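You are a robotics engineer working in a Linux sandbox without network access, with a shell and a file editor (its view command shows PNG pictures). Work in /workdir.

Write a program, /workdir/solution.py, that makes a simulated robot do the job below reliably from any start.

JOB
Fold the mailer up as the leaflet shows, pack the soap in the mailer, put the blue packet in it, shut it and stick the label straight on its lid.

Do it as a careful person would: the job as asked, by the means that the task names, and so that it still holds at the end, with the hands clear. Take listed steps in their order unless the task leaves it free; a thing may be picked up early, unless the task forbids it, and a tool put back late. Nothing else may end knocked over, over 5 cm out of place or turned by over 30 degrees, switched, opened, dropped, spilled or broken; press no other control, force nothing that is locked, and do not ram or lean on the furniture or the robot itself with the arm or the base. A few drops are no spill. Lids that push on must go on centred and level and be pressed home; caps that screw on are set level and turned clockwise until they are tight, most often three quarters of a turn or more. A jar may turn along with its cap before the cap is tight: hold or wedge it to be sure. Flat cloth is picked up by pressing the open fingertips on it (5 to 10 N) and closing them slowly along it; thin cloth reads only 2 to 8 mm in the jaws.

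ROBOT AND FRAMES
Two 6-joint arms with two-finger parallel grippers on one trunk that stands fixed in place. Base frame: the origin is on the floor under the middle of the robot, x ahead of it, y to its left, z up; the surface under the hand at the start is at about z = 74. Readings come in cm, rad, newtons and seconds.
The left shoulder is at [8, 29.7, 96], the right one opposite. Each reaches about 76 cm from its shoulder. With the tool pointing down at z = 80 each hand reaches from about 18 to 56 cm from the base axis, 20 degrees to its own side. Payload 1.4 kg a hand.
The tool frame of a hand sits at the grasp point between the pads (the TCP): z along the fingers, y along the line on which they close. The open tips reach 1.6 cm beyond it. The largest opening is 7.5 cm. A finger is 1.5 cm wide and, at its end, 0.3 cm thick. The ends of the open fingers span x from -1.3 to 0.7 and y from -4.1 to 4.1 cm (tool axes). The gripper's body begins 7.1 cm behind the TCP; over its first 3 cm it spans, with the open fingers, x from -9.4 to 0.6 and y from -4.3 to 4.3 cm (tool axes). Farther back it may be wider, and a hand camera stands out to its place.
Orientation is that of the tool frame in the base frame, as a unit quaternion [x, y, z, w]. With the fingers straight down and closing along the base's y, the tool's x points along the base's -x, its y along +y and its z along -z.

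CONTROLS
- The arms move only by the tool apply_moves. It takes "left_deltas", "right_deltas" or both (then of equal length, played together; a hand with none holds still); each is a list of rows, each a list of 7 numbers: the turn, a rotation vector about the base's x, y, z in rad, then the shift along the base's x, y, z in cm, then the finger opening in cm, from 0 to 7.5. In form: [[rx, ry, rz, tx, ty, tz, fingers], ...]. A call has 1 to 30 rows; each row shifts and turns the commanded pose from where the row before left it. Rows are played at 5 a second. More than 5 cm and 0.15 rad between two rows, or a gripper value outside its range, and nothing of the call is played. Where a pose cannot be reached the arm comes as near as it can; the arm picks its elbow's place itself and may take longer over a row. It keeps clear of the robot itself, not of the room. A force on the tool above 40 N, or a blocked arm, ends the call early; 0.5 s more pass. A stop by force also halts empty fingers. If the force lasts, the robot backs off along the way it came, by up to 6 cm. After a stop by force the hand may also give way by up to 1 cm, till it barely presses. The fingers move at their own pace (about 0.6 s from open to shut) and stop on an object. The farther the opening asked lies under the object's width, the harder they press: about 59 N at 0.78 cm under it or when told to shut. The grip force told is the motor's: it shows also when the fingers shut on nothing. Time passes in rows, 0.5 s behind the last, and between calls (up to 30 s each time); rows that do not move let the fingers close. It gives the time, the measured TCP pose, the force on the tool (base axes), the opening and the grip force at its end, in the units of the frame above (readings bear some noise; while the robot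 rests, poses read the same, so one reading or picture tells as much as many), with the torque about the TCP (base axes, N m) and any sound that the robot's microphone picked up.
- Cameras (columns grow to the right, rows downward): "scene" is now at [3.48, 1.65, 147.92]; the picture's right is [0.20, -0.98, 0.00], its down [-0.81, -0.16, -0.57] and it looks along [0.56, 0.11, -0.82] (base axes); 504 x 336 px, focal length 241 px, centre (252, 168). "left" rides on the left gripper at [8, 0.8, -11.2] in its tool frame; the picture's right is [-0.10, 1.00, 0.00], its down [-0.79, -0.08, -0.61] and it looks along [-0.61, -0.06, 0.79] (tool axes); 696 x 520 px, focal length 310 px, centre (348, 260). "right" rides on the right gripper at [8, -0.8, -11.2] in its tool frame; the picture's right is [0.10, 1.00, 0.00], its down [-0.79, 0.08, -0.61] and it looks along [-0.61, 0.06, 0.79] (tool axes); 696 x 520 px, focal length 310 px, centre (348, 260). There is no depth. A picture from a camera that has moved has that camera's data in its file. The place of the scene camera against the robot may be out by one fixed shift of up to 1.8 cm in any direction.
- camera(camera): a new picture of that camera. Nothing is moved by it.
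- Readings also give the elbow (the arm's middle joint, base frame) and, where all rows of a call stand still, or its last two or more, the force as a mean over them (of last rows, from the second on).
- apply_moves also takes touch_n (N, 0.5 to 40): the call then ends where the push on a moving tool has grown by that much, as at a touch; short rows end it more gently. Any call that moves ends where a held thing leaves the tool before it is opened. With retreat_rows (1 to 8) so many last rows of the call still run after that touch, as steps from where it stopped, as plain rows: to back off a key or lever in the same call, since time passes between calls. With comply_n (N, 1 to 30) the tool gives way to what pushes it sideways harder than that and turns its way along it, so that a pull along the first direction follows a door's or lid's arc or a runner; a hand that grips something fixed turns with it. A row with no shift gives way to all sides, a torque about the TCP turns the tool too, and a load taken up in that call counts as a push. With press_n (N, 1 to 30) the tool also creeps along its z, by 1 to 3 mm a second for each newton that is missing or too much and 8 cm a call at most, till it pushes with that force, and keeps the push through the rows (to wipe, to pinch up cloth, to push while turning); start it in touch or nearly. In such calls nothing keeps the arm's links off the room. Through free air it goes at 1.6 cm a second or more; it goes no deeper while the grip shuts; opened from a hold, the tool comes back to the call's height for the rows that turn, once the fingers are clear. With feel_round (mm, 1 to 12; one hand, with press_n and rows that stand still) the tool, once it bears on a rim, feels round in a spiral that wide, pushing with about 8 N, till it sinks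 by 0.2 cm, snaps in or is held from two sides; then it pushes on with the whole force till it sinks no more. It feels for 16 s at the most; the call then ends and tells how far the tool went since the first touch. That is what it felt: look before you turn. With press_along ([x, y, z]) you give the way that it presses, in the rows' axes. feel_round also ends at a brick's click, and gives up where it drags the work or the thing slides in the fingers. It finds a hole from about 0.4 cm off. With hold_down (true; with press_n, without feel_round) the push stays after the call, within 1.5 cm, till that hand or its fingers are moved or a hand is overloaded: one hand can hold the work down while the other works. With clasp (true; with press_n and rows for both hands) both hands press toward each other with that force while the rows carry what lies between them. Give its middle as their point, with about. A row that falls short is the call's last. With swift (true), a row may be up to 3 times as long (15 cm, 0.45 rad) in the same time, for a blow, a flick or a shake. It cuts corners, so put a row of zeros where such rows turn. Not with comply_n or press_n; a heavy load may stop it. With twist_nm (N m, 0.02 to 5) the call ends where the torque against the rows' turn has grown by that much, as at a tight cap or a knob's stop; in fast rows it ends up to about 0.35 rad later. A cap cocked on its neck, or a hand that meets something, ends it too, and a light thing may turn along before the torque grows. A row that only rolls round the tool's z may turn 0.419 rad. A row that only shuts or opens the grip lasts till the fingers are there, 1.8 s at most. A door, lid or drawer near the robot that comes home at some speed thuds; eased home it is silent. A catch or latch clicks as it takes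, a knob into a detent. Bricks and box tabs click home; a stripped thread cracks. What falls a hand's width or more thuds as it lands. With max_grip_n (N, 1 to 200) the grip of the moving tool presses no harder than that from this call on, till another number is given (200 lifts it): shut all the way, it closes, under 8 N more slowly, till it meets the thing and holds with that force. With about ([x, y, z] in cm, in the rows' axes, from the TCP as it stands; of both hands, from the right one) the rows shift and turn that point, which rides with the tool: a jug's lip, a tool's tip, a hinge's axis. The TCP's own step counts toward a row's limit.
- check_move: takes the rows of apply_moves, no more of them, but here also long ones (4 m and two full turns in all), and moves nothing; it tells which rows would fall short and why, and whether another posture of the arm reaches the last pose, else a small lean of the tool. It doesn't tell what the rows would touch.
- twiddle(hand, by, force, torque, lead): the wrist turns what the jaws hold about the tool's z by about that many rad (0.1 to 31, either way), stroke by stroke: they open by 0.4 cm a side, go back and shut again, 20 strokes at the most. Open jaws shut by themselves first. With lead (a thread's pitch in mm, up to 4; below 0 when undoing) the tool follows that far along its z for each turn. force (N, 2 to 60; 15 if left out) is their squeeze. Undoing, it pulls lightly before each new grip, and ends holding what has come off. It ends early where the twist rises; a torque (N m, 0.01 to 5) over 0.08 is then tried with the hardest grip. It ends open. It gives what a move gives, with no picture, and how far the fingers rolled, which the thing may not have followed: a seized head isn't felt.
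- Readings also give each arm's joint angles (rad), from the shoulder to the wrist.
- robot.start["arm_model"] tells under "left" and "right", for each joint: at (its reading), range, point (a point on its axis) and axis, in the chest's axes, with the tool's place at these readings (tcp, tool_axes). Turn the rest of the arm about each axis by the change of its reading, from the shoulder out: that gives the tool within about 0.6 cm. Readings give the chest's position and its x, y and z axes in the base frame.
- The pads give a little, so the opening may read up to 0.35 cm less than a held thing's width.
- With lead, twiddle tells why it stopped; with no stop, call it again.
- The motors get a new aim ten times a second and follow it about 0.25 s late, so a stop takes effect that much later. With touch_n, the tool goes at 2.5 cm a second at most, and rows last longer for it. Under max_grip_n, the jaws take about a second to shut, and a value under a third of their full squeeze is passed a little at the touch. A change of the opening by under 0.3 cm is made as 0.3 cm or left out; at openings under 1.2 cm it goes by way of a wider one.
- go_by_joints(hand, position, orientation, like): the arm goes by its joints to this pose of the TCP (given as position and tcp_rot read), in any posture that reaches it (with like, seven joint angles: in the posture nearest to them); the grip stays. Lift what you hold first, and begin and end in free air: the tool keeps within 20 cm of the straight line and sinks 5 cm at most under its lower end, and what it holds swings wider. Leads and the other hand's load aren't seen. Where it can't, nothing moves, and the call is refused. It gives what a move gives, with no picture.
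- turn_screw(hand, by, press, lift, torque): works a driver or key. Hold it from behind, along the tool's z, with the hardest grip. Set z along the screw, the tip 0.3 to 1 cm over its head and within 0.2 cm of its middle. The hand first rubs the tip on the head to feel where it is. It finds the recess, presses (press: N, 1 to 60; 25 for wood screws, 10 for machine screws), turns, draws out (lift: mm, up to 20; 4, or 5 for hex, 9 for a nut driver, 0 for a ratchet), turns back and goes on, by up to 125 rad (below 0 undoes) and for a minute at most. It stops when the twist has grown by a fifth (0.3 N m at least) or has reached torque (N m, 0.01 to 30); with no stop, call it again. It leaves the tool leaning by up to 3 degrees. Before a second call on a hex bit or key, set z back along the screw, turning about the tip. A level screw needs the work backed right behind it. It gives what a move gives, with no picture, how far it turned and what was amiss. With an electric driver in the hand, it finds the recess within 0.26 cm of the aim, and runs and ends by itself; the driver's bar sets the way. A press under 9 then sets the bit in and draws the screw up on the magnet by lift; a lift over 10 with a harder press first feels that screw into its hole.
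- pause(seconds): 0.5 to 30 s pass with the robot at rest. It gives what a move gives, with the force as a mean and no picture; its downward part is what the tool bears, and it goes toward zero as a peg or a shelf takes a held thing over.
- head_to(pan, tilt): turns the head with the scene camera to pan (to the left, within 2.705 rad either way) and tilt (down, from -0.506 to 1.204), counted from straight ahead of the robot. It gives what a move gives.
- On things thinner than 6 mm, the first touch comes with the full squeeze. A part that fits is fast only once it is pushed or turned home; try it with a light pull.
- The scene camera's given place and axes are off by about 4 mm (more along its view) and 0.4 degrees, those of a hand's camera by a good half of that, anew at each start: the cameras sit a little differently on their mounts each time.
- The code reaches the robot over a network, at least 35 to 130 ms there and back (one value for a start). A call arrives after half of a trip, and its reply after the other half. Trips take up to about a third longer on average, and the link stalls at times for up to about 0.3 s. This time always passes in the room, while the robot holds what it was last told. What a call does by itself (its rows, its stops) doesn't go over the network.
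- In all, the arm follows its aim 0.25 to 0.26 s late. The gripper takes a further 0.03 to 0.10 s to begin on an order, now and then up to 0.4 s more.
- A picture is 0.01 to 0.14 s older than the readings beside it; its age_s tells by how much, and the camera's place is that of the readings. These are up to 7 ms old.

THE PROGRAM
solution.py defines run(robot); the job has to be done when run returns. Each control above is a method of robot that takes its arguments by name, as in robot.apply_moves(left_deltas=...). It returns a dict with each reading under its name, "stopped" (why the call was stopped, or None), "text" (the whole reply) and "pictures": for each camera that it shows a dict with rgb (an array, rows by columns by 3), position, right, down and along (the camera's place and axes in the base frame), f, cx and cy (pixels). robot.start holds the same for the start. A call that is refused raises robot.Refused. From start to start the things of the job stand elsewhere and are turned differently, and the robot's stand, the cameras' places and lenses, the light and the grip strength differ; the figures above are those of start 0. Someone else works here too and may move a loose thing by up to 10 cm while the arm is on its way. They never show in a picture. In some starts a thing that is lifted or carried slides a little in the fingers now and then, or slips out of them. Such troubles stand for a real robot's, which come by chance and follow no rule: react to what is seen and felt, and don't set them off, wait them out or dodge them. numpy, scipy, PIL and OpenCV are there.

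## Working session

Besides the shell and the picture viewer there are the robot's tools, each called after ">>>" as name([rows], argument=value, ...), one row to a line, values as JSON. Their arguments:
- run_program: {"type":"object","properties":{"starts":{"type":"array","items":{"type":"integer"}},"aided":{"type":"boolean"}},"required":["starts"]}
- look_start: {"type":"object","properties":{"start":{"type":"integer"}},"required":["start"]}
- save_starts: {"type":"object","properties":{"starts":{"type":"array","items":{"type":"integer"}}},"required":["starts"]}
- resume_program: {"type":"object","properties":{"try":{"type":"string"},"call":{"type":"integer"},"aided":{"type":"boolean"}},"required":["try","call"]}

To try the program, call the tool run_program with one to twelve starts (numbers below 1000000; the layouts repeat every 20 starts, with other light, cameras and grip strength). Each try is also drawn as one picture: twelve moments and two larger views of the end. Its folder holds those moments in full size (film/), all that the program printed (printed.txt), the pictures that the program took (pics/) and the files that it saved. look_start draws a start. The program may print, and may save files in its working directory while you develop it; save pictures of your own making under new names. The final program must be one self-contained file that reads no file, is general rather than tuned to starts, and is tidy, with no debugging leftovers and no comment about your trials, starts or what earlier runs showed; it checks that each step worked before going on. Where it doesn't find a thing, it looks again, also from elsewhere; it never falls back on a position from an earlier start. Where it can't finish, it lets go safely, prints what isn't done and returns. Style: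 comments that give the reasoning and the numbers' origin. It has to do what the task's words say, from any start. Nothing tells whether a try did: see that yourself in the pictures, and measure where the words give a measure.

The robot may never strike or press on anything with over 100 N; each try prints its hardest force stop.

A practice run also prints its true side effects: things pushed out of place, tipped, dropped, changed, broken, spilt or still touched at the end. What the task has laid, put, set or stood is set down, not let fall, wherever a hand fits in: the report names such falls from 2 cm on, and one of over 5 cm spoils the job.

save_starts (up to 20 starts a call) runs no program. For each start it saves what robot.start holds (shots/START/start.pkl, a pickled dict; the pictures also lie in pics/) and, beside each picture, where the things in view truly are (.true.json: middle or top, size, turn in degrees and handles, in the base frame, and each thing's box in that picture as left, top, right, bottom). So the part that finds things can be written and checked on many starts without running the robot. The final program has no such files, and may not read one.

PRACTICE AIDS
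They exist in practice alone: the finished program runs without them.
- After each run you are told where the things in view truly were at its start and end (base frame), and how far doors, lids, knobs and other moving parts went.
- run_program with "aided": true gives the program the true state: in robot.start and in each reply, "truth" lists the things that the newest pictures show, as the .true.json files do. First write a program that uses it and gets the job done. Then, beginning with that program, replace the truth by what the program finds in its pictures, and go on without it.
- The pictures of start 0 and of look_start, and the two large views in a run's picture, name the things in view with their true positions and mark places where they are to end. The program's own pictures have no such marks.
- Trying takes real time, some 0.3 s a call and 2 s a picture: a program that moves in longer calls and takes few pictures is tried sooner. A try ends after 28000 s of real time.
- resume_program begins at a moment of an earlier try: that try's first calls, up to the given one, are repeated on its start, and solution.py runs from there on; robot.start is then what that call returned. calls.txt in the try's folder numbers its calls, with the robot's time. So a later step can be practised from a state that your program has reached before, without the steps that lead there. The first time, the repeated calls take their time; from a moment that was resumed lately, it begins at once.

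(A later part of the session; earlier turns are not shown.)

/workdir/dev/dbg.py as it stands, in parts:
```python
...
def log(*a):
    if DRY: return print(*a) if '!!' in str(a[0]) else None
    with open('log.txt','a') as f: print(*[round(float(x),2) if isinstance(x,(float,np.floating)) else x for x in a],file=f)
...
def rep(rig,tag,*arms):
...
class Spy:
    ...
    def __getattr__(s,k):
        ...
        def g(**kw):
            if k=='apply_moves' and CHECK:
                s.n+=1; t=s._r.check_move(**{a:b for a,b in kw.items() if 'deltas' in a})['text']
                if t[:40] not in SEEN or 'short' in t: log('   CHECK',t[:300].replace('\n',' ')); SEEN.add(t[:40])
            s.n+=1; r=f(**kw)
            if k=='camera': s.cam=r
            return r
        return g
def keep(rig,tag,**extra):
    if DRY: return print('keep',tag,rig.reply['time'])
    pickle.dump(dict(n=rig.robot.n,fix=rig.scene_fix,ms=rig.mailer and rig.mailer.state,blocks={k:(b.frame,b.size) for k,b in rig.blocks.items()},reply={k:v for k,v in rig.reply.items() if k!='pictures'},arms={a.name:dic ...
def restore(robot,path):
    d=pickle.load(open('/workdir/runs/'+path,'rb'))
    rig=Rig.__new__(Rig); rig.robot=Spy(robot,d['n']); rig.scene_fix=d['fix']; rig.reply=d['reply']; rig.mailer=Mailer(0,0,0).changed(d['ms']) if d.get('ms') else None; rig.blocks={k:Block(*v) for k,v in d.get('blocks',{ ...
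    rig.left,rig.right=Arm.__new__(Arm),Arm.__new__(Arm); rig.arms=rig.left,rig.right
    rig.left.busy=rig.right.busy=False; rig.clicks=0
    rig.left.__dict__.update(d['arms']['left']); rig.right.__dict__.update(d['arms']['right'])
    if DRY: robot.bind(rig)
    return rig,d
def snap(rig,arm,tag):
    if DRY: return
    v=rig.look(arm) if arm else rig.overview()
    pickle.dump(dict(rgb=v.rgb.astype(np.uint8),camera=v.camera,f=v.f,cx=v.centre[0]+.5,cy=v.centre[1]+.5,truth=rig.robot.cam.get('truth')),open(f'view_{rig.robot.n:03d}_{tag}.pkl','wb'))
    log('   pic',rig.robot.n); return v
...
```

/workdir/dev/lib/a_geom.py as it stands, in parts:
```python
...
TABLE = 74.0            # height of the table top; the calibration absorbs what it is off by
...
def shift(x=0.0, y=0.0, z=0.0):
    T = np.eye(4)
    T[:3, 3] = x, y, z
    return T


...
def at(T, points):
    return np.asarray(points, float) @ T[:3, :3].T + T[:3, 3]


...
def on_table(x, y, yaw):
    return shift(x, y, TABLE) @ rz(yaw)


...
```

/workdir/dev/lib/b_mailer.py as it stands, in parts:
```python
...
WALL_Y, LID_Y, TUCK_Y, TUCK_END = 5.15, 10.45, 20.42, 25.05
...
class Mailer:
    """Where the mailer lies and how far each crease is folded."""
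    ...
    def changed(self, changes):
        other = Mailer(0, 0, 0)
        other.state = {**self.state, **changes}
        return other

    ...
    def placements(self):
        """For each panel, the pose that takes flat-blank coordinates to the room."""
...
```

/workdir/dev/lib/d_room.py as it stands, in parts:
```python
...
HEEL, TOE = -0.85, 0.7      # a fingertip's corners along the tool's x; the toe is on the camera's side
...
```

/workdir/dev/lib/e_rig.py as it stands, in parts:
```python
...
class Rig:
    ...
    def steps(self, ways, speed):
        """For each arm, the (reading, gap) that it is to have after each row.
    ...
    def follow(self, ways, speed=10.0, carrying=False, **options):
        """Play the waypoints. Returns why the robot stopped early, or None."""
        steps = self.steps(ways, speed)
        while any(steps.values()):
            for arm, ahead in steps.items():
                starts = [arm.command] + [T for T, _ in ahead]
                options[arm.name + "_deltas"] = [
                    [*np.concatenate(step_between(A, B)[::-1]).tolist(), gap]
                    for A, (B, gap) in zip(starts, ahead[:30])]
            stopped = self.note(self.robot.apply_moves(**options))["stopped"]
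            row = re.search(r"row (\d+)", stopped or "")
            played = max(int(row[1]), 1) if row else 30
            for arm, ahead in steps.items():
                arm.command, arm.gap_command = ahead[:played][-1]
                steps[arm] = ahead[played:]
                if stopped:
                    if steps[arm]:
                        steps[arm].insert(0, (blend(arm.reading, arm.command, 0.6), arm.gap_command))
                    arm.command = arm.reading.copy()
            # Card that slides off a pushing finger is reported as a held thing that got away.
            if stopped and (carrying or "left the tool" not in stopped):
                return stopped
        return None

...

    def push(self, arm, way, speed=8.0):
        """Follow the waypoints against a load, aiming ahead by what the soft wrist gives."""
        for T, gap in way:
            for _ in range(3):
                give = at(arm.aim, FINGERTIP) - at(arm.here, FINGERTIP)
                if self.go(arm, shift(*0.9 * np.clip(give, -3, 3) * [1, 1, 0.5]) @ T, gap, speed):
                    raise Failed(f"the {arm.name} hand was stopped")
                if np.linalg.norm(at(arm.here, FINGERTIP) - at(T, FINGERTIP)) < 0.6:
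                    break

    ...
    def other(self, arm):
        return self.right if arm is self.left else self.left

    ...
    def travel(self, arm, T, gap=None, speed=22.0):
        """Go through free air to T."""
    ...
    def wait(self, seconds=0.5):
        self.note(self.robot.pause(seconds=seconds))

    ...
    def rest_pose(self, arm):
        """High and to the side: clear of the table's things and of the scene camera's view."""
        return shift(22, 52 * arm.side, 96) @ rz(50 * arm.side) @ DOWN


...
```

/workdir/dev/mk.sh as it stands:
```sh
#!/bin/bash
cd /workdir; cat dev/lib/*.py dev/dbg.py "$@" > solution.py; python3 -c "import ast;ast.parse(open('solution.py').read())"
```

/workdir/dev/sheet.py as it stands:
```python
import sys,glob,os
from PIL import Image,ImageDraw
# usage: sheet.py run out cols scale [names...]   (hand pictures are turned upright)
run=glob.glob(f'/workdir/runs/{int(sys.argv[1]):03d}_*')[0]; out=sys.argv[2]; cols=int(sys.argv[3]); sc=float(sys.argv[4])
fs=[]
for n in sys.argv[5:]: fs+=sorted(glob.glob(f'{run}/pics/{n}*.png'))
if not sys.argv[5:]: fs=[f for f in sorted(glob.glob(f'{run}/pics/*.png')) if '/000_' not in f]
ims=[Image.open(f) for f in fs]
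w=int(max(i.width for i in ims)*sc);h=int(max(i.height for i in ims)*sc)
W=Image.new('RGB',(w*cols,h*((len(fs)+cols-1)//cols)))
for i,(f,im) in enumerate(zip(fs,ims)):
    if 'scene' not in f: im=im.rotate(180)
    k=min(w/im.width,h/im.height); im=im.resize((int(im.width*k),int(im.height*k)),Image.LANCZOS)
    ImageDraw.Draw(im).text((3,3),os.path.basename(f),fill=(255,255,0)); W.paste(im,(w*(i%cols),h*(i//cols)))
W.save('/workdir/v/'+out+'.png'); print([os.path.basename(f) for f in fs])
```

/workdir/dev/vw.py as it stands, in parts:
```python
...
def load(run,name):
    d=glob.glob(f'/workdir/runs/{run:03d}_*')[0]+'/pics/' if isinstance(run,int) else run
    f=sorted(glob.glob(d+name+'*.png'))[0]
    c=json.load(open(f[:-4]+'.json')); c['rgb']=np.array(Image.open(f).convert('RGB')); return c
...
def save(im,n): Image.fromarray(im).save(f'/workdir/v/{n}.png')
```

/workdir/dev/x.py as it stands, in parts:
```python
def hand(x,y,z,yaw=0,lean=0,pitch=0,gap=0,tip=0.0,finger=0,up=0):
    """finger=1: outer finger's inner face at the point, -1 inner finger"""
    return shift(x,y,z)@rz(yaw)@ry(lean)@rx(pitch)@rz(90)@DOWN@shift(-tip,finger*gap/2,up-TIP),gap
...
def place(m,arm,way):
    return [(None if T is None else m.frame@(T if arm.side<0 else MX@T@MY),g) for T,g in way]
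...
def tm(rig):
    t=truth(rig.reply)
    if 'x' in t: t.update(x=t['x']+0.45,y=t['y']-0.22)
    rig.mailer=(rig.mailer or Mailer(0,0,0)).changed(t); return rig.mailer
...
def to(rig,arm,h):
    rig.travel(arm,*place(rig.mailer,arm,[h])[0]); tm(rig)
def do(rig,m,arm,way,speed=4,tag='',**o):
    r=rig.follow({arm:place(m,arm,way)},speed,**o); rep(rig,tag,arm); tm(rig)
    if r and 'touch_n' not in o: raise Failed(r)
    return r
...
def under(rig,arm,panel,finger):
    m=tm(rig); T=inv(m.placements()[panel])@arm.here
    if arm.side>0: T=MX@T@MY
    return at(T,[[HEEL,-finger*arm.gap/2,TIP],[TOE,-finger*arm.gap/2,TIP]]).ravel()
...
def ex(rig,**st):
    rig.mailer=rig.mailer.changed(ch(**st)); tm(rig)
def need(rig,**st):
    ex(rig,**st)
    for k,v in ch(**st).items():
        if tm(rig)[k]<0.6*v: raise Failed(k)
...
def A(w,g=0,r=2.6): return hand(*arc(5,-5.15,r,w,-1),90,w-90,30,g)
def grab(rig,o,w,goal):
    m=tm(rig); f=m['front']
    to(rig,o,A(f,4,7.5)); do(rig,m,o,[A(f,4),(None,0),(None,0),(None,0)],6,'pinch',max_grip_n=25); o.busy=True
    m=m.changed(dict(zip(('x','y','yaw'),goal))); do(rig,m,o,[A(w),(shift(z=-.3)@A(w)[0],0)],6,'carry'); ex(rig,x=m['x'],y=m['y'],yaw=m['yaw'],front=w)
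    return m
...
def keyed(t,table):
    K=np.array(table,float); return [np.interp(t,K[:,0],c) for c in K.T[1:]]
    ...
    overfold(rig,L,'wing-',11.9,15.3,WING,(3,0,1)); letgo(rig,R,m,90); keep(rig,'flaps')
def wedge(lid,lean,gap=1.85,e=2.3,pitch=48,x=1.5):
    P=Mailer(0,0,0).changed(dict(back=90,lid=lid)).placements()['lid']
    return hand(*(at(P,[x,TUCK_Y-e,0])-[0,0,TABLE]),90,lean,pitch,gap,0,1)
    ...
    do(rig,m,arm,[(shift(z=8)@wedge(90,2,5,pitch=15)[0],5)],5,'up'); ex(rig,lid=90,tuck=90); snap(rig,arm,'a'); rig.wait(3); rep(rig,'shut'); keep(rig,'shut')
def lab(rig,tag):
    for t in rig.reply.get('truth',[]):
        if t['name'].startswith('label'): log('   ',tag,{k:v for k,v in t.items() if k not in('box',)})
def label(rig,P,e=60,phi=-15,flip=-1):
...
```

```bash
cd /workdir; python3 - <<'E'
s=open('dev/x.py').read()
a=s.index('def wedge('); b=s.index('def lab(')
s=s[:a]+'''def wedge(lid,lean,gap,pitch,e=2.5,x=2):
    P=Mailer(0,0,0).changed(dict(back=90,lid=lid)).placements()['lid']
    return hand(*(at(P,[x,TUCK_Y-e,0])-[0,0,TABLE]),90,lean,pitch,gap,TOE,1)
def shut(rig,arm,m0):
    m=tm(rig); K=[(0,18,2.9,40),(24,-2,2.8,35),(50,-22,2.7,25),(76,-35,2.6,20)]; T,_=wedge(-2,18,3.4,40)
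    to(rig,arm,(shift(0,.5,4.5)@T,3.4)); do(rig,m,arm,[(T,3.4)],5,'at')
    for ws in((4,14,24),(32,40),(48,56),(63,70),(76,)):
        rig.push(arm,place(m,arm,[wedge(w,*keyed(w,K)) for w in ws]),6); rep(rig,f'lid{ws[-1]}',arm); snap(rig,arm,'a')
        if ws[-1]==24: o=rig.other(arm); arm.busy=True; ex(rig,lid=24,tuck=125); do(rig,m0,o,[A(90),A(90,2.5)],6,'open'); do(rig,m0,o,[A(75,2.5,5),A(65,2.5,8)],6,'letgo'); o.busy=False; rig.travel(o,rig.rest_pose(o))
    ex(rig,lid=76,tuck=100)
    do(rig,m,arm,[wedge(78,-30,3.4,20),wedge(79,-15,5,18),wedge(81,2,5,15)],6,'open'); snap(rig,arm,'a')
    do(rig,m,arm,[wedge(88,2,5,15)],4,'down')
    for w in(91,93,95,97):
        do(rig,m,arm,[wedge(w,2,5,15),(None,None)],1,f'home{w}')
        if arm.force[2]>22: break
    snap(rig,arm,'a'); rig.wait(5)
    do(rig,m,arm,[(shift(z=8)@wedge(90,2,5,15)[0],5)],5,'up'); ex(rig,lid=90,tuck=90); snap(rig,arm,'a'); rig.wait(3); rep(rig,'shut'); arm.busy=False; keep(rig,'shut')
'''+s[b:]
open('dev/x.py','w').write(s)
E
cat > dev/e.py <<'E'
@guarded
def run(robot):
    rig,d=restore(robot,'048_start3/keep_flaps.pkl'); L,R=rig.arms
    m=grab(rig,R,90,(39,4,-90)); shut(rig,L,m); need(rig,lid=120)
    label(rig,on_table(54.75,-26.32,-86))
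E
dev/dry
```

```text
keep shut 46
   !! right arm -0.2 step:def step(tag,way,speed=4,**o): rig.follo
   !! right trunk -0.6 step:def step(tag,way,speed=4,**o): rig.follo
```

>>> resume_program(try="048_start3", call=344, aided=true)

```text
start 3: the program ran to its end; ended at 778 s after 51 calls; force stops 0; side effects: none; picture: runs/052_start3/film.png
truly, at the start (base frame, cm): mailer middle [37.1, 0.1, 74.1], turned -84.0 degrees; soap middle [57.1, 25.3, 74.9], turned -99.0 degrees; mailer inside top [37.5, 0.1, 74.3], turned -84.0 degrees; blue packet middle [35.8, 36.7, 74.8], turned -66.0 degrees; label middle [54.3, -26.1, 81.5], turned -86.0 degrees; mailer right front ear middle [30.6, -11.9, 74.1], turned to -0.0 degrees (shut 90.0, open 0.0); mailer right outer wall middle [38.3, -11.8, 74.1], turned to -0.0 degrees (shut 90.0, open 0.0); mailer front wall middle [29.3, -0.7, 74.1], turned to 0.0 degrees (shut 90.0, open 0.0); mailer right wall top middle [38.7, -14.8, 74.1], turned to -0.0 degrees (shut 90.0, open 0.0); mailer right inner wall middle [39.0, -17.7, 74.1], turned to 0.0 degrees (shut 90.0, open 0.0); mailer right back ear middle [45.9, -10.2, 74.1], turned to 0.0 degrees (shut 90.0, open 0.0); mailer left inner wall middle [35.2, 17.9, 74.1], turned to -0.0 degrees (shut 90.0, open 0.0); mailer back wall middle [44.8, 0.9, 74.1], turned to -0.0 degrees (shut 90.0, open 0.0); mailer left wall top middle [35.5, 15.0, 74.1], turned to -0.0 degrees (shut 90.0, open 0.0); mailer left outer wall middle [35.8, 12.0, 74.1], turned to -0.0 degrees (shut 90.0, open 0.0); mailer left front ear middle [28.3, 10.4, 74.1], turned to -0.0 degrees (shut 90.0, open 0.0)
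truly, at the end (base frame, cm): mailer middle [38.4, 4.0, 74.1], turned -89.0 degrees; label middle [54.3, -26.1, 81.5], turned -86.0 degrees; mailer lid middle [38.7, 4.0, 81.0], turned to 70.8 degrees (shut 90.0, open 0.0); mailer tuck flap middle [33.7, 4.0, 80.2], turned to 102.5 degrees (shut 90.0, open 0.0); mailer left lid wing middle [37.9, 12.3, 79.2], turned to 88.2 degrees (shut 90.0, open 0.0); mailer left wall top middle [38.3, 13.0, 79.5], turned to 79.7 degrees (shut 90.0, open 0.0); mailer front wall middle [33.2, 4.0, 76.8], turned to 89.4 degrees (shut 90.0, open 0.0); mailer right wall top middle [38.5, -5.0, 79.5], turned to 80.6 degrees (shut 90.0, open 0.0); mailer back wall middle [43.5, 4.1, 76.8], turned to 91.3 degrees (shut 90.0, open 0.0); mailer right outer wall middle [38.5, -5.3, 76.8], turned to 89.5 degrees (shut 90.0, open 0.0); label feeder middle [58.8, -25.8, 77.7], turned -86.0 degrees
truly, parts that move: mailer right front ear turns from 90 (shut) to 0 (open) degrees: -0 at the start, -0 to 89.4 on the way, 89.4 at the end; mailer right outer wall turns from 90 (shut) to 0 (open) degrees: -0 at the start, -0 to 89.5 on the way, 89.5 at the end; mailer front wall turns from 90 (shut) to 0 (open) degrees: 0 at the start, 0 to 89.4 on the way, 89.4 at the end; mailer right wall top turns from 90 (shut) to 0 (open) degrees: -0 at the start, -0 to 80.6 on the way, 80.6 at the end; mailer right inner wall turns from 90 (shut) to 0 (open) degrees: 0 at the start, 0 to 98.6 on the way, 98.6 at the end; mailer right back ear turns from 90 (shut) to 0 (open) degrees: 0 at the start, 0 to 0 on the way, 0 at the end; mailer left inner wall turns from 90 (shut) to 0 (open) degrees: -0 at the start, -0 to 99.4 on the way, 99.4 at the end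; mailer back wall turns from 90 (shut) to 0 (open) degrees: -0 at the start, -0 to 91.5 on the way, 91.3 at the end
```

```bash
cd /workdir; dev/lg 90 230 | grep -v '^   pic'
```

```text
runs/052_start3
715 pinch r:e[0.0,0.3,-0.1] 0.3 F[1,2,0] g0.26 | x=39.4 y=4.3 yaw=-90 front=89 inner+=99 rim+=81 side+=90 wing-=86 rim-=80 wing+=86 be-=89 side-=90 inner-=99 back=90
716 carry r:e[0.4,0.3,0.2] 0.9 F[1,0,7] g0.26 |
721 at l:e[-0.4,0.1,0.2] 1.2 F[-2,1,3] g3.45 | tuck=112 lid=3
726 lid24 l:e[1.6,-0.5,0.7] 4.1 F[4,0,2] g2.82 | tuck=128 lid=14 back=92
728 open r:e[0.1,0.3,-0.0] 0.4 F[-1,0,0] g2.46 | x=38.9 fe+=89
730 letgo r:e[0.0,0.0,0.0] 0.0 F[0,-1,1] g2.46 | x=38.2 tuck=131 lid=11 stopped in row 8 (left hand): the held thing left the tool; the comman
742 lid40 l:e[2.0,-1.1,1.3] 5.7 F[1,0,2] g2.62 | x=37.8 tuck=137 lid=23 fe-=89
748 lid56 l:e[1.5,-0.9,1.1] 4.6 F[-2,1,4] g2.6 | tuck=141 lid=42
754 lid70 l:e[1.6,-1.0,1.2] 4.9 F[1,-2,2] g2.63 | lid=56 wing-=88
757 lid76 l:e[1.7,-0.9,1.3] 4.9 F[-2,1,5] g2.63 | lid=63 wing+=88
760 open l:e[1.8,-0.6,1.0] 4.7 F[0,1,3] g5.03 | x=38.4 tuck=109 lid=61
761 down l:e[1.6,-0.6,1.0] 4.0 F[0,0,5] g5.02 | lid=71 tuck=105
762 home91 l:e[1.5,-0.6,0.9] 3.7 F[0,1,7] g5.06 | lid=77 tuck=102
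764 home93 l:e[1.4,-0.6,1.0] 3.7 F[-2,1,8] g5.07 | lid=79
765 home95 l:e[1.4,-0.6,1.1] 3.6 F[-2,1,9] g5.09 | lid=82 tuck=98
766 home97 l:e[1.3,-0.5,1.1] 3.5 F[-2,0,9] g5.11 | lid=84 tuck=95
774 up l:e[1.1,-0.3,0.5] 2.8 F[-1,1,0] g4.99 | lid=71 tuck=102
778 shut |
KEEP shut call 395
    m=grab(rig,R,90,(39,4,-90)); shut(rig,L,m); need(rig,lid=120)
                                                ~~~~^^^^^^^^^^^^^
  File "solution.py", line 1035, in need
    if tm(rig)[k]<0.6*v: raise Failed(k)
                         ^^^^^^^^^^^^^^^
<run_path>.Failed: lid
```

```bash
cd /workdir; grep -h -m2 -i "left the tool" runs/052_start3/calls.txt | cut -c1-500; tail -3 runs/052_start3/calls.txt | cut -c1-300; python3 - <<'E'
import pickle,glob
for f in sorted(glob.glob('runs/04*/keep_*.pkl'))[-8:]:
    r=pickle.load(open(f,'rb'))['reply']
    if r['stopped']: print(f,r['stopped'])
E
grep -rh "left the tool" runs/0[0-3]*/log.txt runs/0[0-3]*/printed.txt | awk '{print length, $0}' | sort -n | tail -1 | cut -c1-700
```

```text
393 774.2 s apply_moves
394 774.4 s camera
395 778.0 s pause
156 526 up r:e[0.0,0.0,0.0] 0.0 F[0,0,0] g3.87 | x=38.1 inner+=-4 rim+=82 side+=41 be+=73 stopped in row 7 (right hand): the held thing left the tool; the comma
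```

```bash
cd /workdir; python3 - <<'E'
s=open('dev/lib/e_rig.py').read()
s=s.replace('''            played = max(int(row[1]), 1) if row else 30
''','''            played = max(int(row[1]), 1) if row else 30
            for arm in self.arms:
                if stopped and f"({arm.name} hand)" in stopped and arm not in steps:
                    steps[arm] = [(arm.command, arm.gap_command)] * len(steps[self.other(arm)])
''')
s=s.replace('''    def push(self, arm, way, speed=8.0):''','''    def push(self, arm, way, speed=8.0, gain=(0.9, 0.9, 0.45), most=3.0):''')
s=s.replace('''shift(*0.9 * np.clip(give, -3, 3) * [1, 1, 0.5]) @ T''','''shift(*np.clip(give, -most, most) * gain) @ T''')
open('dev/lib/e_rig.py','w').write(s)
s=open('dev/dbg.py').read()
s=s.replace("            if k=='camera': s.cam=r\n","            if k=='camera': s.cam=r\n            if r.get('stopped') and r['stopped'][30:50] not in SEEN: SEEN.add(r['stopped'][30:50]); log('   STOP',r['stopped'])\n")
open('dev/dbg.py','w').write(s)
s=open('dev/x.py').read()
s=s.replace("for ws in((4,14,24),(32,40),(48,56),(63,70),(76,)):","for ws in((4,14,24,34),(42,50),(58,66),(73,80)):")
s=s.replace("for w in ws]),6); rep","for w in ws]),6,*([] if ws[0]<5 else [(.5,.5,1),2])); rep")
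s=s.replace("if ws[-1]==24: o=","if ws[-1]==34: o=")
s=s.replace("[wedge(78,-30,3.4,20),wedge(79,-15,5,18),wedge(81,2,5,15)]","[wedge(85,-25,3.0,20),wedge(85,-12,4,18),wedge(86,2,5,15)]")
s=s.replace("for w in(91,93,95,97):","for w in range(91,108,2):")
open('dev/x.py','w').write(s)
E
dev/dry
```

```text
   !! left arm -0.4 push:if self.go(arm, shift(*np.clip(give, -mo
   !! right arm -0.5 shut:if ws[-1]==34: o=rig.other(arm); arm.bus
   !! right arm -0.3 shut:if ws[-1]==34: o=rig.other(arm); arm.bus
keep shut 53
   !! right arm -0.2 step:def step(tag,way,speed=4,**o): rig.follo
   !! right trunk -0.6 step:def step(tag,way,speed=4,**o): rig.follo
```

```bash
cd /workdir; sed -i 's/(24,-2,2.8,35),(50,-22,2.7,25)/(34,-5,2.8,42),(55,-22,2.7,28)/' dev/x.py; dev/dry
```

```text
keep shut 53
   !! right arm -0.2 step:def step(tag,way,speed=4,**o): rig.follo
   !! right trunk -0.6 step:def step(tag,way,speed=4,**o): rig.follo
```

>>> resume_program(try="048_start3", call=344, aided=true)

```text
start 3: the program ran to its end; ended at 783 s after 53 calls; force stops 0; side effects: pk box lid is still touched; pk box flap is still touched; pk box does not stay where it was left; pk blue does not stay where it was left; pk soap does not stay where it was left; picture: runs/053_start3/film.png
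truly, at the start (base frame, cm): mailer middle [37.1, 0.1, 74.1], turned -84.0 degrees; soap middle [57.1, 25.3, 74.9], turned -99.0 degrees; mailer inside top [37.5, 0.1, 74.3], turned -84.0 degrees; blue packet middle [35.8, 36.7, 74.8], turned -66.0 degrees; label middle [54.3, -26.1, 81.5], turned -86.0 degrees; mailer right front ear middle [30.6, -11.9, 74.1], turned to -0.0 degrees (shut 90.0, open 0.0); mailer right outer wall middle [38.3, -11.8, 74.1], turned to -0.0 degrees (shut 90.0, open 0.0); mailer front wall middle [29.3, -0.7, 74.1], turned to 0.0 degrees (shut 90.0, open 0.0); mailer right wall top middle [38.7, -14.8, 74.1], turned to -0.0 degrees (shut 90.0, open 0.0); mailer right inner wall middle [39.0, -17.7, 74.1], turned to 0.0 degrees (shut 90.0, open 0.0); mailer right back ear middle [45.9, -10.2, 74.1], turned to 0.0 degrees (shut 90.0, open 0.0); mailer left inner wall middle [35.2, 17.9, 74.1], turned to -0.0 degrees (shut 90.0, open 0.0); mailer back wall middle [44.8, 0.9, 74.1], turned to -0.0 degrees (shut 90.0, open 0.0); mailer left wall top middle [35.5, 15.0, 74.1], turned to -0.0 degrees (shut 90.0, open 0.0); mailer left outer wall middle [35.8, 12.0, 74.1], turned to -0.0 degrees (shut 90.0, open 0.0); mailer left front ear middle [28.3, 10.4, 74.1], turned to -0.0 degrees (shut 90.0, open 0.0)
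truly, at the end (base frame, cm): mailer middle [32.0, 5.8, 75.8], turned -89.0 degrees; soap middle [32.0, 2.9, 76.7], turned -88.0 degrees; mailer inside top [32.4, 5.8, 75.9], turned -89.0 degrees; blue packet middle [32.3, 9.9, 77.1], turned -176.0 degrees; label middle [54.3, -26.1, 81.5], turned -86.0 degrees; mailer tuck flap middle [34.3, 4.8, 89.9], turned to 108.6 degrees (shut 90.0, open 0.0); mailer lid middle [36.9, 5.2, 85.9], turned to 7.3 degrees (shut 90.0, open 0.0); mailer left lid wing middle [34.8, 13.4, 86.4], turned to 85.7 degrees (shut 90.0, open 0.0); mailer right lid wing middle [35.2, -3.2, 85.1], turned to 85.9 degrees (shut 90.0, open 0.0); mailer back wall middle [37.2, 5.8, 78.3], turned to 89.5 degrees (shut 90.0, open 0.0); mailer left wall top middle [31.9, 14.4, 81.8], turned to 79.8 degrees (shut 90.0, open 0.0); mailer left inner wall middle [31.8, 14.2, 79.3], turned to 99.3 degrees (shut 90.0, open 0.0); mailer front wall middle [26.9, 5.5, 78.5], turned to 89.5 degrees (shut 90.0, open 0.0); mailer right wall top middle [32.3, -3.6, 80.4], turned to 80.6 degrees (shut 90.0, open 0.0); mailer right inner wall middle [32.3, -3.0, 77.9], turned to 98.5 degrees (shut 90.0, open 0.0); label feeder middle [58.8, -25.8, 77.7], turned -86.0 degrees
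truly, parts that move: mailer right front ear turns from 90 (shut) to 0 (open) degrees: -0 at the start, -0 to -0 on the way, -0 at the end; mailer right outer wall turns from 90 (shut) to 0 (open) degrees: -0 at the start, -0 to 89.5 on the way, 89.5 at the end; mailer front wall turns from 90 (shut) to 0 (open) degrees: 0 at the start, 0 to 89.5 on the way, 89.5 at the end; mailer right wall top turns from 90 (shut) to 0 (open) degrees: -0 at the start, -0 to 80.6 on the way, 80.6 at the end; mailer right inner wall turns from 90 (shut) to 0 (open) degrees: 0 at the start, 0 to 98.6 on the way, 98.5 at the end; mailer right back ear turns from 90 (shut) to 0 (open) degrees: 0 at the start, 0 to 0 on the way, 0 at the end; mailer left inner wall turns from 90 (shut) to 0 (open) degrees: -0 at the start, -0 to 99.4 on the way, 99.3 at the end; mailer back wall turns from 90 (shut) to 0 (open) degrees: -0 at the start, -0 to 91.5 on the way, 89.5 at the end
```

```bash
cd /workdir; dev/lg 120 330 | grep -v '^   pic'
```

```text
runs/053_start3
714 pinch r:e[0.2,0.3,0.0] 0.2 F[-1,1,0] g0.26 | x=39.4 y=4.3 yaw=-90 front=90 inner+=99 rim+=81 side+=90 wing-=86 rim-=80 wing+=86 be-=89 side-=90 inner-=99 back=90
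715 carry r:e[0.4,0.4,0.2] 1.0 F[0,-2,8] g0.27 |
720 at l:e[-0.3,0.0,0.3] 0.9 F[-1,0,2] g3.45 | tuck=109 lid=2
728 lid34 l:e[3.5,-0.2,1.3] 8.9 F[8,3,4] g2.87 | x=38.9 yaw=-88 tuck=132 lid=14 back=92
730 open r:e[-0.4,-0.0,-0.2] 1.3 F[-2,-1,0] g2.47 | x=37.8 yaw=-82 lid=18
   STOP stopped in row 1 (left hand): the held thing left the tool; the commanded pose is now the measured one
733 letgo r:e[0.2,0.0,-0.1] 0.4 F[1,1,0] g2.47 | x=37.0 tuck=130 lid=25
744 lid50 l:e[0.6,-0.5,0.6] 2.2 F[-1,1,2] g2.76 | tuck=150 fe-=89
750 lid66 l:e[1.5,-0.8,1.4] 4.8 F[0,0,6] g2.7 | x=36.5 lid=38 tuck=152
756 lid80 l:e[1.9,-0.8,2.0] 6.6 F[2,0,7] g2.69 | lid=58 tuck=157 wing-=88
760 open l:e[2.5,-0.3,0.7] 6.3 F[2,2,8] g4.88 | lid=35 tuck=143 wing-=86
761 down l:e[2.5,-0.3,0.7] 6.5 F[3,1,12] g4.87 | lid=37 tuck=145
762 home91 l:e[2.6,-0.3,0.9] 6.5 F[1,2,16] g4.91 |
763 home93 l:e[2.5,-0.3,1.1] 6.4 F[1,3,18] g4.91 |
764 home95 l:e[2.8,-0.4,1.1] 7.1 F[2,1,16] g4.9 | tuck=148
766 home97 l:e[3.0,-0.4,1.1] 7.5 F[1,2,15] g4.89 |
767 home99 l:e[3.2,-0.5,1.0] 7.9 F[3,3,15] g4.88 | tuck=151
768 home101 l:e[3.3,-0.5,1.1] 8.0 F[2,1,16] g4.9 | lid=34
770 home103 l:e[3.2,-0.5,1.3] 8.0 F[1,4,20] g4.9 |
771 home105 l:e[3.0,-0.4,1.3] 7.7 F[-1,3,25] g4.9 |
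779 up l:e[-0.0,0.3,-0.4] 0.8 F[-1,0,-2] g4.85 | x=31.9 y=5.8 yaw=-89 tilt=5 z=1.8 tuck=109 lid=8 back=90
783 shut |
KEEP shut call 397
    m=grab(rig,R,90,(39,4,-90)); shut(rig,L,m); need(rig,lid=120)
                                                ~~~~^^^^^^^^^^^^^
  File "solution.py", line 1039, in need
    if tm(rig)[k]<0.6*v: raise Failed(k)
                         ^^^^^^^^^^^^^^^
<run_path>.Failed: lid
```

```bash
cd /workdir; python3 - <<'E'
s=open('dev/x.py').read()
a=s.index('def wedge('); b=s.index('def lab(')
s=s[:a]+'''def wedge(lid,lean,gap,pitch=48,e=2.6,x=1.5):
    P=Mailer(0,0,0).changed(dict(back=90,lid=lid)).placements()['lid']
    return hand(*(at(P,[x,TUCK_Y-e,0])-[0,0,TABLE]),90,lean,pitch,gap,TOE,1)
def shut(rig,arm):
    m=tm(rig); T,_=wedge(-4,20,3.6,e=2.3)
    def step(tag,way,speed=5,**o): do(rig,m,arm,way,speed,tag,**o); log('      e',TUCK_Y-under(rig,arm,'lid',1)[4])
    to(rig,arm,(shift(0,.5,4.5)@T,3.6)); step('at',[(T,3.6)])
    step('pinch',[wedge(0,2+18*t,2.3+1.3*t) for t in(.75,.5,.25,0)],max_grip_n=40); snap(rig,arm,'a')
    for ws in((10,20),(30,40),(50,)):
        step(f'lid{ws[-1]}',[wedge(w,2-w,2.3) for w in ws],6); snap(rig,arm,'a')
    for w in(60,70,80): step(f'lid{w}',[wedge(w,-47,2.3)],4)
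    snap(rig,arm,'a'); ex(rig,lid=76,tuck=100)
    step('open',[wedge(82,-38,2.9),wedge(82,-28,3.4,40)]); step('open',[wedge(82,-12,5,30),wedge(83,2,5,15)],6); snap(rig,arm,'a')
    step('down',[wedge(88,2,5,15)],4)
    for w in range(92,108,2):
        do(rig,m,arm,[wedge(w,2,5,15),(None,None)],1,f'home{w}')
        if arm.force[2]>22: break
    snap(rig,arm,'a'); rig.wait(5)
    do(rig,m,arm,[(shift(z=8)@wedge(90,2,5,15)[0],5)],5,'up'); ex(rig,lid=90,tuck=90); snap(rig,arm,'a'); rig.wait(3); rep(rig,'shut'); arm.busy=False; keep(rig,'shut')
'''+s[b:]
open('dev/x.py','w').write(s)
E
sed -i 's/m=grab(rig,R,90,(39,4,-90)); shut(rig,L,m)/shut(rig,R)/' dev/e.py; dev/dry
```

```text
keep shut 42
   !! right arm -0.2 step:def step(tag,way,speed=4,**o): rig.follo
   !! right trunk -0.2 step:def step(tag,way,speed=4,**o): rig.follo
```

>>> resume_program(try="048_start3", call=344, aided=true)

```text
start 3: the program ran to its end; ended at 812 s after 70 calls; force stops 0; side effects: none; picture: runs/054_start3/film.png
truly, at the start (base frame, cm): mailer middle [37.1, 0.1, 74.1], turned -84.0 degrees; soap middle [57.1, 25.3, 74.9], turned -99.0 degrees; mailer inside top [37.5, 0.1, 74.3], turned -84.0 degrees; blue packet middle [35.8, 36.7, 74.8], turned -66.0 degrees; label middle [54.3, -26.1, 81.5], turned -86.0 degrees; mailer right front ear middle [30.6, -11.9, 74.1], turned to -0.0 degrees (shut 90.0, open 0.0); mailer right outer wall middle [38.3, -11.8, 74.1], turned to -0.0 degrees (shut 90.0, open 0.0); mailer front wall middle [29.3, -0.7, 74.1], turned to 0.0 degrees (shut 90.0, open 0.0); mailer right wall top middle [38.7, -14.8, 74.1], turned to -0.0 degrees (shut 90.0, open 0.0); mailer right inner wall middle [39.0, -17.7, 74.1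], turned to 0.0 degrees (shut 90.0, open 0.0); mailer right back ear middle [45.9, -10.2, 74.1], turned to 0.0 degrees (shut 90.0, open 0.0); mailer left inner wall middle [35.2, 17.9, 74.1], turned to -0.0 degrees (shut 90.0, open 0.0); mailer back wall middle [44.8, 0.9, 74.1], turned to -0.0 degrees (shut 90.0, open 0.0); mailer left wall top middle [35.5, 15.0, 74.1], turned to -0.0 degrees (shut 90.0, open 0.0); mailer left outer wall middle [35.8, 12.0, 74.1], turned to -0.0 degrees (shut 90.0, open 0.0); mailer left front ear middle [28.3, 10.4, 74.1], turned to -0.0 degrees (shut 90.0, open 0.0)
truly, at the end (base frame, cm): label middle [39.1, 2.3, 79.4], turned -90.0 degrees; mailer lid middle [39.5, 4.4, 79.2], turned to 91.4 degrees (shut 90.0, open 0.0); mailer right wall top middle [39.3, -4.6, 79.5], turned to 80.6 degrees (shut 90.0, open 0.0); mailer front wall middle [34.2, 4.4, 76.8], turned to 89.2 degrees (shut 90.0, open 0.0); mailer tuck flap middle [34.5, 4.4, 76.7], turned to 88.1 degrees (shut 90.0, open 0.0); mailer back wall middle [44.5, 4.3, 76.8], turned to 91.2 degrees (shut 90.0, open 0.0); mailer left wall top middle [39.5, 13.4, 79.5], turned to 79.7 degrees (shut 90.0, open 0.0); mailer right inner wall middle [39.3, -4.3, 77.0], turned to 98.6 degrees (shut 90.0, open 0.0); mailer right outer wall middle [39.3, -5.0, 76.8], turned to 89.5 degrees (shut 90.0, open 0.0); mailer left inner wall middle [39.5, 13.0, 77.0], turned to 99.3 degrees (shut 90.0, open 0.0); label feeder middle [58.8, -25.8, 77.7], turned -86.0 degrees; leaflet middle [78.3, -10.8, 87.3], turned -90.0 degrees
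truly, parts that move: mailer right front ear turns from 90 (shut) to 0 (open) degrees: -0 at the start, -0 to 89.4 on the way, 89.4 at the end; mailer right outer wall turns from 90 (shut) to 0 (open) degrees: -0 at the start, -0 to 89.5 on the way, 89.5 at the end; mailer front wall turns from 90 (shut) to 0 (open) degrees: 0 at the start, 0 to 89.4 on the way, 89.2 at the end; mailer right wall top turns from 90 (shut) to 0 (open) degrees: -0 at the start, -0 to 80.6 on the way, 80.6 at the end; mailer right inner wall turns from 90 (shut) to 0 (open) degrees: 0 at the start, 0 to 98.6 on the way, 98.6 at the end; mailer right back ear turns from 90 (shut) to 0 (open) degrees: 0 at the start, 0 to 0 on the way, 0 at the end; mailer left inner wall turns from 90 (shut) to 0 (open) degrees: -0 at the start, -0 to 99.4 on the way, 99.3 at the end; mailer back wall turns from 90 (shut) to 0 (open) degrees: -0 at the start, -0 to 91.5 on the way, 91.2 at the end
```

```bash
cd /workdir; dev/lg 120 230 | grep -v '^   pic'
```

```text
runs/054_start3
714 at r:e[-0.1,0.3,0.3] 0.8 F[-1,-2,4] g3.57 | x=39.2 y=4.3 yaw=-90 tuck=111 lid=5 wing-=86 wing+=86 rim-=80 be-=89 side-=90 inner-=99 back=90 fe-=89 rim+=80
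      e 2.1
716 pinch r:e[-0.1,0.6,0.5] 1.8 F[0,0,4] g2.33 | tuck=136 lid=2
      e 2.16
719 lid20 r:e[0.6,0.7,0.6] 1.7 F[1,0,3] g2.29 | tuck=144 lid=13 inner+=99 front=89
      e 2.13
721 lid40 r:e[0.9,0.7,1.1] 2.8 F[-1,-2,6] g2.3 | tuck=148 lid=29
      e 2.09
723 lid50 r:e[0.6,0.8,1.0] 2.5 F[-1,-1,3] g2.29 | lid=42
      e 2.23
724 lid60 r:e[0.6,0.8,1.1] 3.0 F[0,0,2] g2.3 | tuck=140 lid=49 fe+=89 side+=90
      e 2.23
725 lid70 r:e[0.8,0.8,1.4] 3.9 F[-2,-2,5] g2.32 | lid=56 wing-=88
      e 2.47
726 lid80 r:e[0.7,0.9,1.2] 3.5 F[-2,-1,4] g2.32 | x=39.6 tuck=137 lid=68 wing+=88
      e 2.61
729 open r:e[0.8,1.0,0.8] 3.0 F[1,1,2] g3.41 | tuck=109 lid=74
      e 2.77
732 open r:e[1.0,0.8,0.2] 2.6 F[0,-1,2] g5.02 | tuck=99 lid=78
      e 3.22
733 down r:e[0.9,0.8,0.4] 2.7 F[1,0,4] g5.02 | tuck=96 lid=83
      e 3.18
735 home92 r:e[1.0,0.8,0.3] 2.5 F[0,-1,2] g5.02 | tuck=92 lid=88
736 home94 r:e[0.9,0.8,0.3] 2.5 F[1,0,3] g5.02 | tuck=89 lid=90
737 home96 r:e[0.9,0.9,0.4] 2.4 F[0,-1,6] g5.01 |
738 home98 r:e[0.9,0.8,0.6] 2.4 F[0,1,11] g5.01 |
740 home100 r:e[0.9,0.8,0.8] 2.4 F[0,-1,16] g5.0 |
741 home102 r:e[0.9,0.7,1.0] 2.2 F[-2,-2,18] g5.0 |
742 home104 r:e[0.8,0.7,1.2] 2.2 F[-1,-1,22] g5.0 |
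744 home106 r:e[0.8,0.7,1.4] 2.3 F[-2,-3,25] g4.99 |
752 up r:e[0.2,0.3,-0.1] 0.6 F[-1,0,0] g5.01 |
756 shut |
KEEP shut call 375
761 in r:e[-0.0,0.2,-0.1] 0.4 F[-2,0,0] g3.95 |
    in {'name': 'label', 'centre': [54.3, -26.1, 81.7], 'size': [5.0, 7.5, 0.0], 'yaw': -86.0, 'tilt': 0, 'foot_top_z': [81.5, 81.8]}
    in {'name': 'label feeder', 'centre': [58.8, -25.8, 77.7], 'size': [12.0, 11.8, 7.5], 'yaw': -86.0, 'tilt': 0, 'foot_top_z': [74.0, 81.5]}
763 hook r:e[-0.0,0.3,-0.2] 0.6 F[-2,-1,-1] g3.95 |
    hook {'name': 'label', 'centre': [54.5, -26.1, 82.3], 'size': [5.0, 7.5, 0.0], 'yaw': -86.0, 'tilt': 0, 'foot_top_z': [81.5, 83.0]}
    hook {'name': 'label feeder', 'centre': [58.8, -25.8, 77.7], 'size': [12.0, 11.8, 7.5], 'yaw': -86.0, 'tilt': 0, 'foot_top_z': [74.0, 81.5]}
765 shut r:e[0.6,0.3,0.2] 1.3 F[0,1,2] g0.03 |
    shut {'name': 'label', 'centre': [54.8, -26.2, 82.6], 'size': [5.0, 7.5, 0.0], 'yaw': -85.0, 'tilt': 0, 'foot_top_z': [81.5, 83.7]}
    shut {'name': 'label feeder', 'centre': [58.8, -25.8, 77.7], 'size': [12.0, 11.8, 7.5], 'yaw': -86.0, 'tilt': 0, 'foot_top_z': [74.0, 81.5]}
767 peel r:e[0.1,0.3,-0.2] 0.3 F[-1,-1,0] g0.02 |
    peel {'name': 'label', 'centre': [54.8, -26.1, 83.7], 'size': [5.0, 7.5, 0.0], 'yaw': -85.0, 'tilt': 35, 'foot_top_z': [81.5, 85.9]}
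    peel {'name': 'label feeder', 'centre': [58.8, -25.8, 77.7], 'size': [12.0, 11.8, 7.5], 'yaw': -86.0, 'tilt': 0, 'foot_top_z': [74.0, 81.5]}
770 peel r:e[0.1,0.4,-0.1] 0.3 F[1,1,0] g0.02 |
    peel {'name': 'label', 'centre': [53.2, -26.3, 87.8], 'size': [5.0, 7.5, 0.0], 'yaw': -86.0, 'tilt': 62, 'foot_top_z': [84.5, 91.1]}
    peel {'name': 'label feeder', 'centre': [58.8, -25.8, 77.7], 'size': [12.0, 11.8, 7.5], 'yaw': -86.0, 'tilt': 0, 'foot_top_z': [74.0, 81.5]}
776 over r:e[0.0,0.3,0.1] 0.4 F[0,-1,0] g0.02 |
    over {'name': 'label', 'centre': [39.9, 2.4, 82.8], 'size': [5.0, 7.5, 0.0], 'yaw': -90.0, 'tilt': 39, 'foot_top_z': [80.4, 85.1]}
    over {'name': 'label feeder', 'centre': [58.8, -25.8, 77.7], 'size': [12.0, 11.8, 7.5], 'yaw': -86.0, 'tilt': 0, 'foot_top_z': [74.0, 81.5]}
782 touch r:e[0.1,0.3,-0.0] 0.3 F[0,0,1] g0.02 |
    touch {'name': 'label', 'centre': [40.0, 2.3, 81.5], 'size': [5.0, 7.5, 0.0], 'yaw': -90.0, 'tilt': 31, 'foot_top_z': [79.5, 83.5]}
    touch {'name': 'label feeder', 'centre': [58.8, -25.8, 77.7], 'size': [12.0, 11.8, 7.5], 'yaw': -86.0, 'tilt': 0, 'foot_top_z': [74.0, 81.5]}
784 lay r:e[0.1,0.3,0.0] 0.5 F[0,-1,1] g0.02 |
    lay {'name': 'label', 'centre': [39.6, 2.3, 80.5], 'size': [5.0, 7.5, 0.0], 'yaw': -90.0, 'tilt': 7, 'foot_top_z': [79.5, 81.4]}
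    lay {'name': 'label feeder', 'centre': [58.8, -25.8, 77.7], 'size': [12.0, 11.8, 7.5], 'yaw': -86.0, 'tilt': 0, 'foot_top_z': [74.0, 81.5]}
   STOP stopped in row 7 (left hand): the force on the tool changed by as much as was asked; the commanded pose now lies on the row's line, as far along as the tool got
788 press l:e[0.0,0.0,0.0] 0.0 F[2,0,1] g0.04 | stopped in row 7 (left hand): the force on the tool changed by as much
791 press l:e[0.0,0.0,0.0] 0.0 F[0,0,0] g0.04 | stopped in row 7 (left hand): the force on the tool changed by as much
   !! right arm -0.6 step:def step(tag,way,speed=4,**o): rig.follo
792 open r:e[0.1,0.2,-0.0] 0.3 F[-1,0,0] g2.05 |
    open {'name': 'label', 'centre': [39.6, 2.3, 80.7], 'size': [5.0, 7.5, 0.0], 'yaw': -90.0, 'tilt': 9, 'foot_top_z': [79.4, 82.0]}
    open {'name': 'label feeder', 'centre': [58.8, -25.8, 77.7], 'size': [12.0, 11.8, 7.5], 'yaw': -86.0, 'tilt': 0, 'foot_top_z': [74.0, 81.5]}
796 out r:e[0.1,0.3,-0.2] 0.5 F[1,0,0] g2.05 |
    out {'name': 'label', 'centre': [39.1, 2.3, 79.4], 'size': [5.0, 7.5, 0.0], 'yaw': -90.0, 'tilt': 3, 'foot_top_z': [79.2, 79.6]}
    out {'name': 'label feeder', 'centre': [58.8, -25.8, 77.7], 'size': [12.0, 11.8, 7.5], 'yaw': -86.0, 'tilt': 0, 'foot_top_z': [74.0, 81.5]}
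807 press l:e[0.0,0.0,0.0] 0.0 F[2,0,0] g0.04 | stopped in row 7 (left hand): the force on the tool changed by as much
810 press l:e[0.0,0.0,0.0] 0.0 F[1,0,1] g0.04 | stopped in row 7 (left hand): the force on the tool changed by as much
    end {'name': 'label', 'centre': [39.1, 2.3, 79.4], 'size': [5.0, 7.5, 0.0], 'yaw': -90.0, 'tilt': 3, 'foot_top_z': [79.2, 79.6]}
    end {'name': 'label feeder', 'centre': [58.8, -25.8, 77.7], 'size': [12.0, 11.8, 7.5], 'yaw': -86.0, 'tilt': 0, 'foot_top_z': [74.0, 81.5]}
```

```bash
cd /workdir; cp dev/x.py dev/x_054.py; python3 - <<'E'
from PIL import Image
im=Image.open('/workdir/runs/054_start3/film.png'); print(im.size)
w,h=im.size
im.crop((0,int(h*0.55),w,h)).save('/workdir/v/s.png')
E
ls runs/054_start3/pics/*.png | tail -12 | xargs -n1 basename | tr '\n' ' '
```

```text
(1280, 1000)
446_right.png 447_scene.png 450_right.png 451_scene.png 453_left.png 455_right.png 457_right.png 458_left.png 464_right.png 466_right.png 468_left.png 474_left.png 
```

View /workdir/v/s.png

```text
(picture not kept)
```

```bash
cd /workdir; ls runs/054_start3/pics/*.png | xargs -n1 basename | tr '\n' ' '; python3 dev/sheet.py 54 s 4 0.5 438 440 442 446 453 458 468 474
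```

```text
407_right.png 409_right.png 411_right.png 413_right.png 417_right.png 420_right.png 430_right.png 434_right.png 438_right.png 440_right.png 442_right.png 444_right.png 446_right.png 447_scene.png 450_right.png 451_scene.png 453_left.png 455_right.png 457_right.png 458_left.png 464_right.png 466_right.png 468_left.png 474_left.png ['438_right.png', '440_right.png', '442_right.png', '446_right.png', '453_left.png', '458_left.png', '468_left.png', '474_left.png']
```

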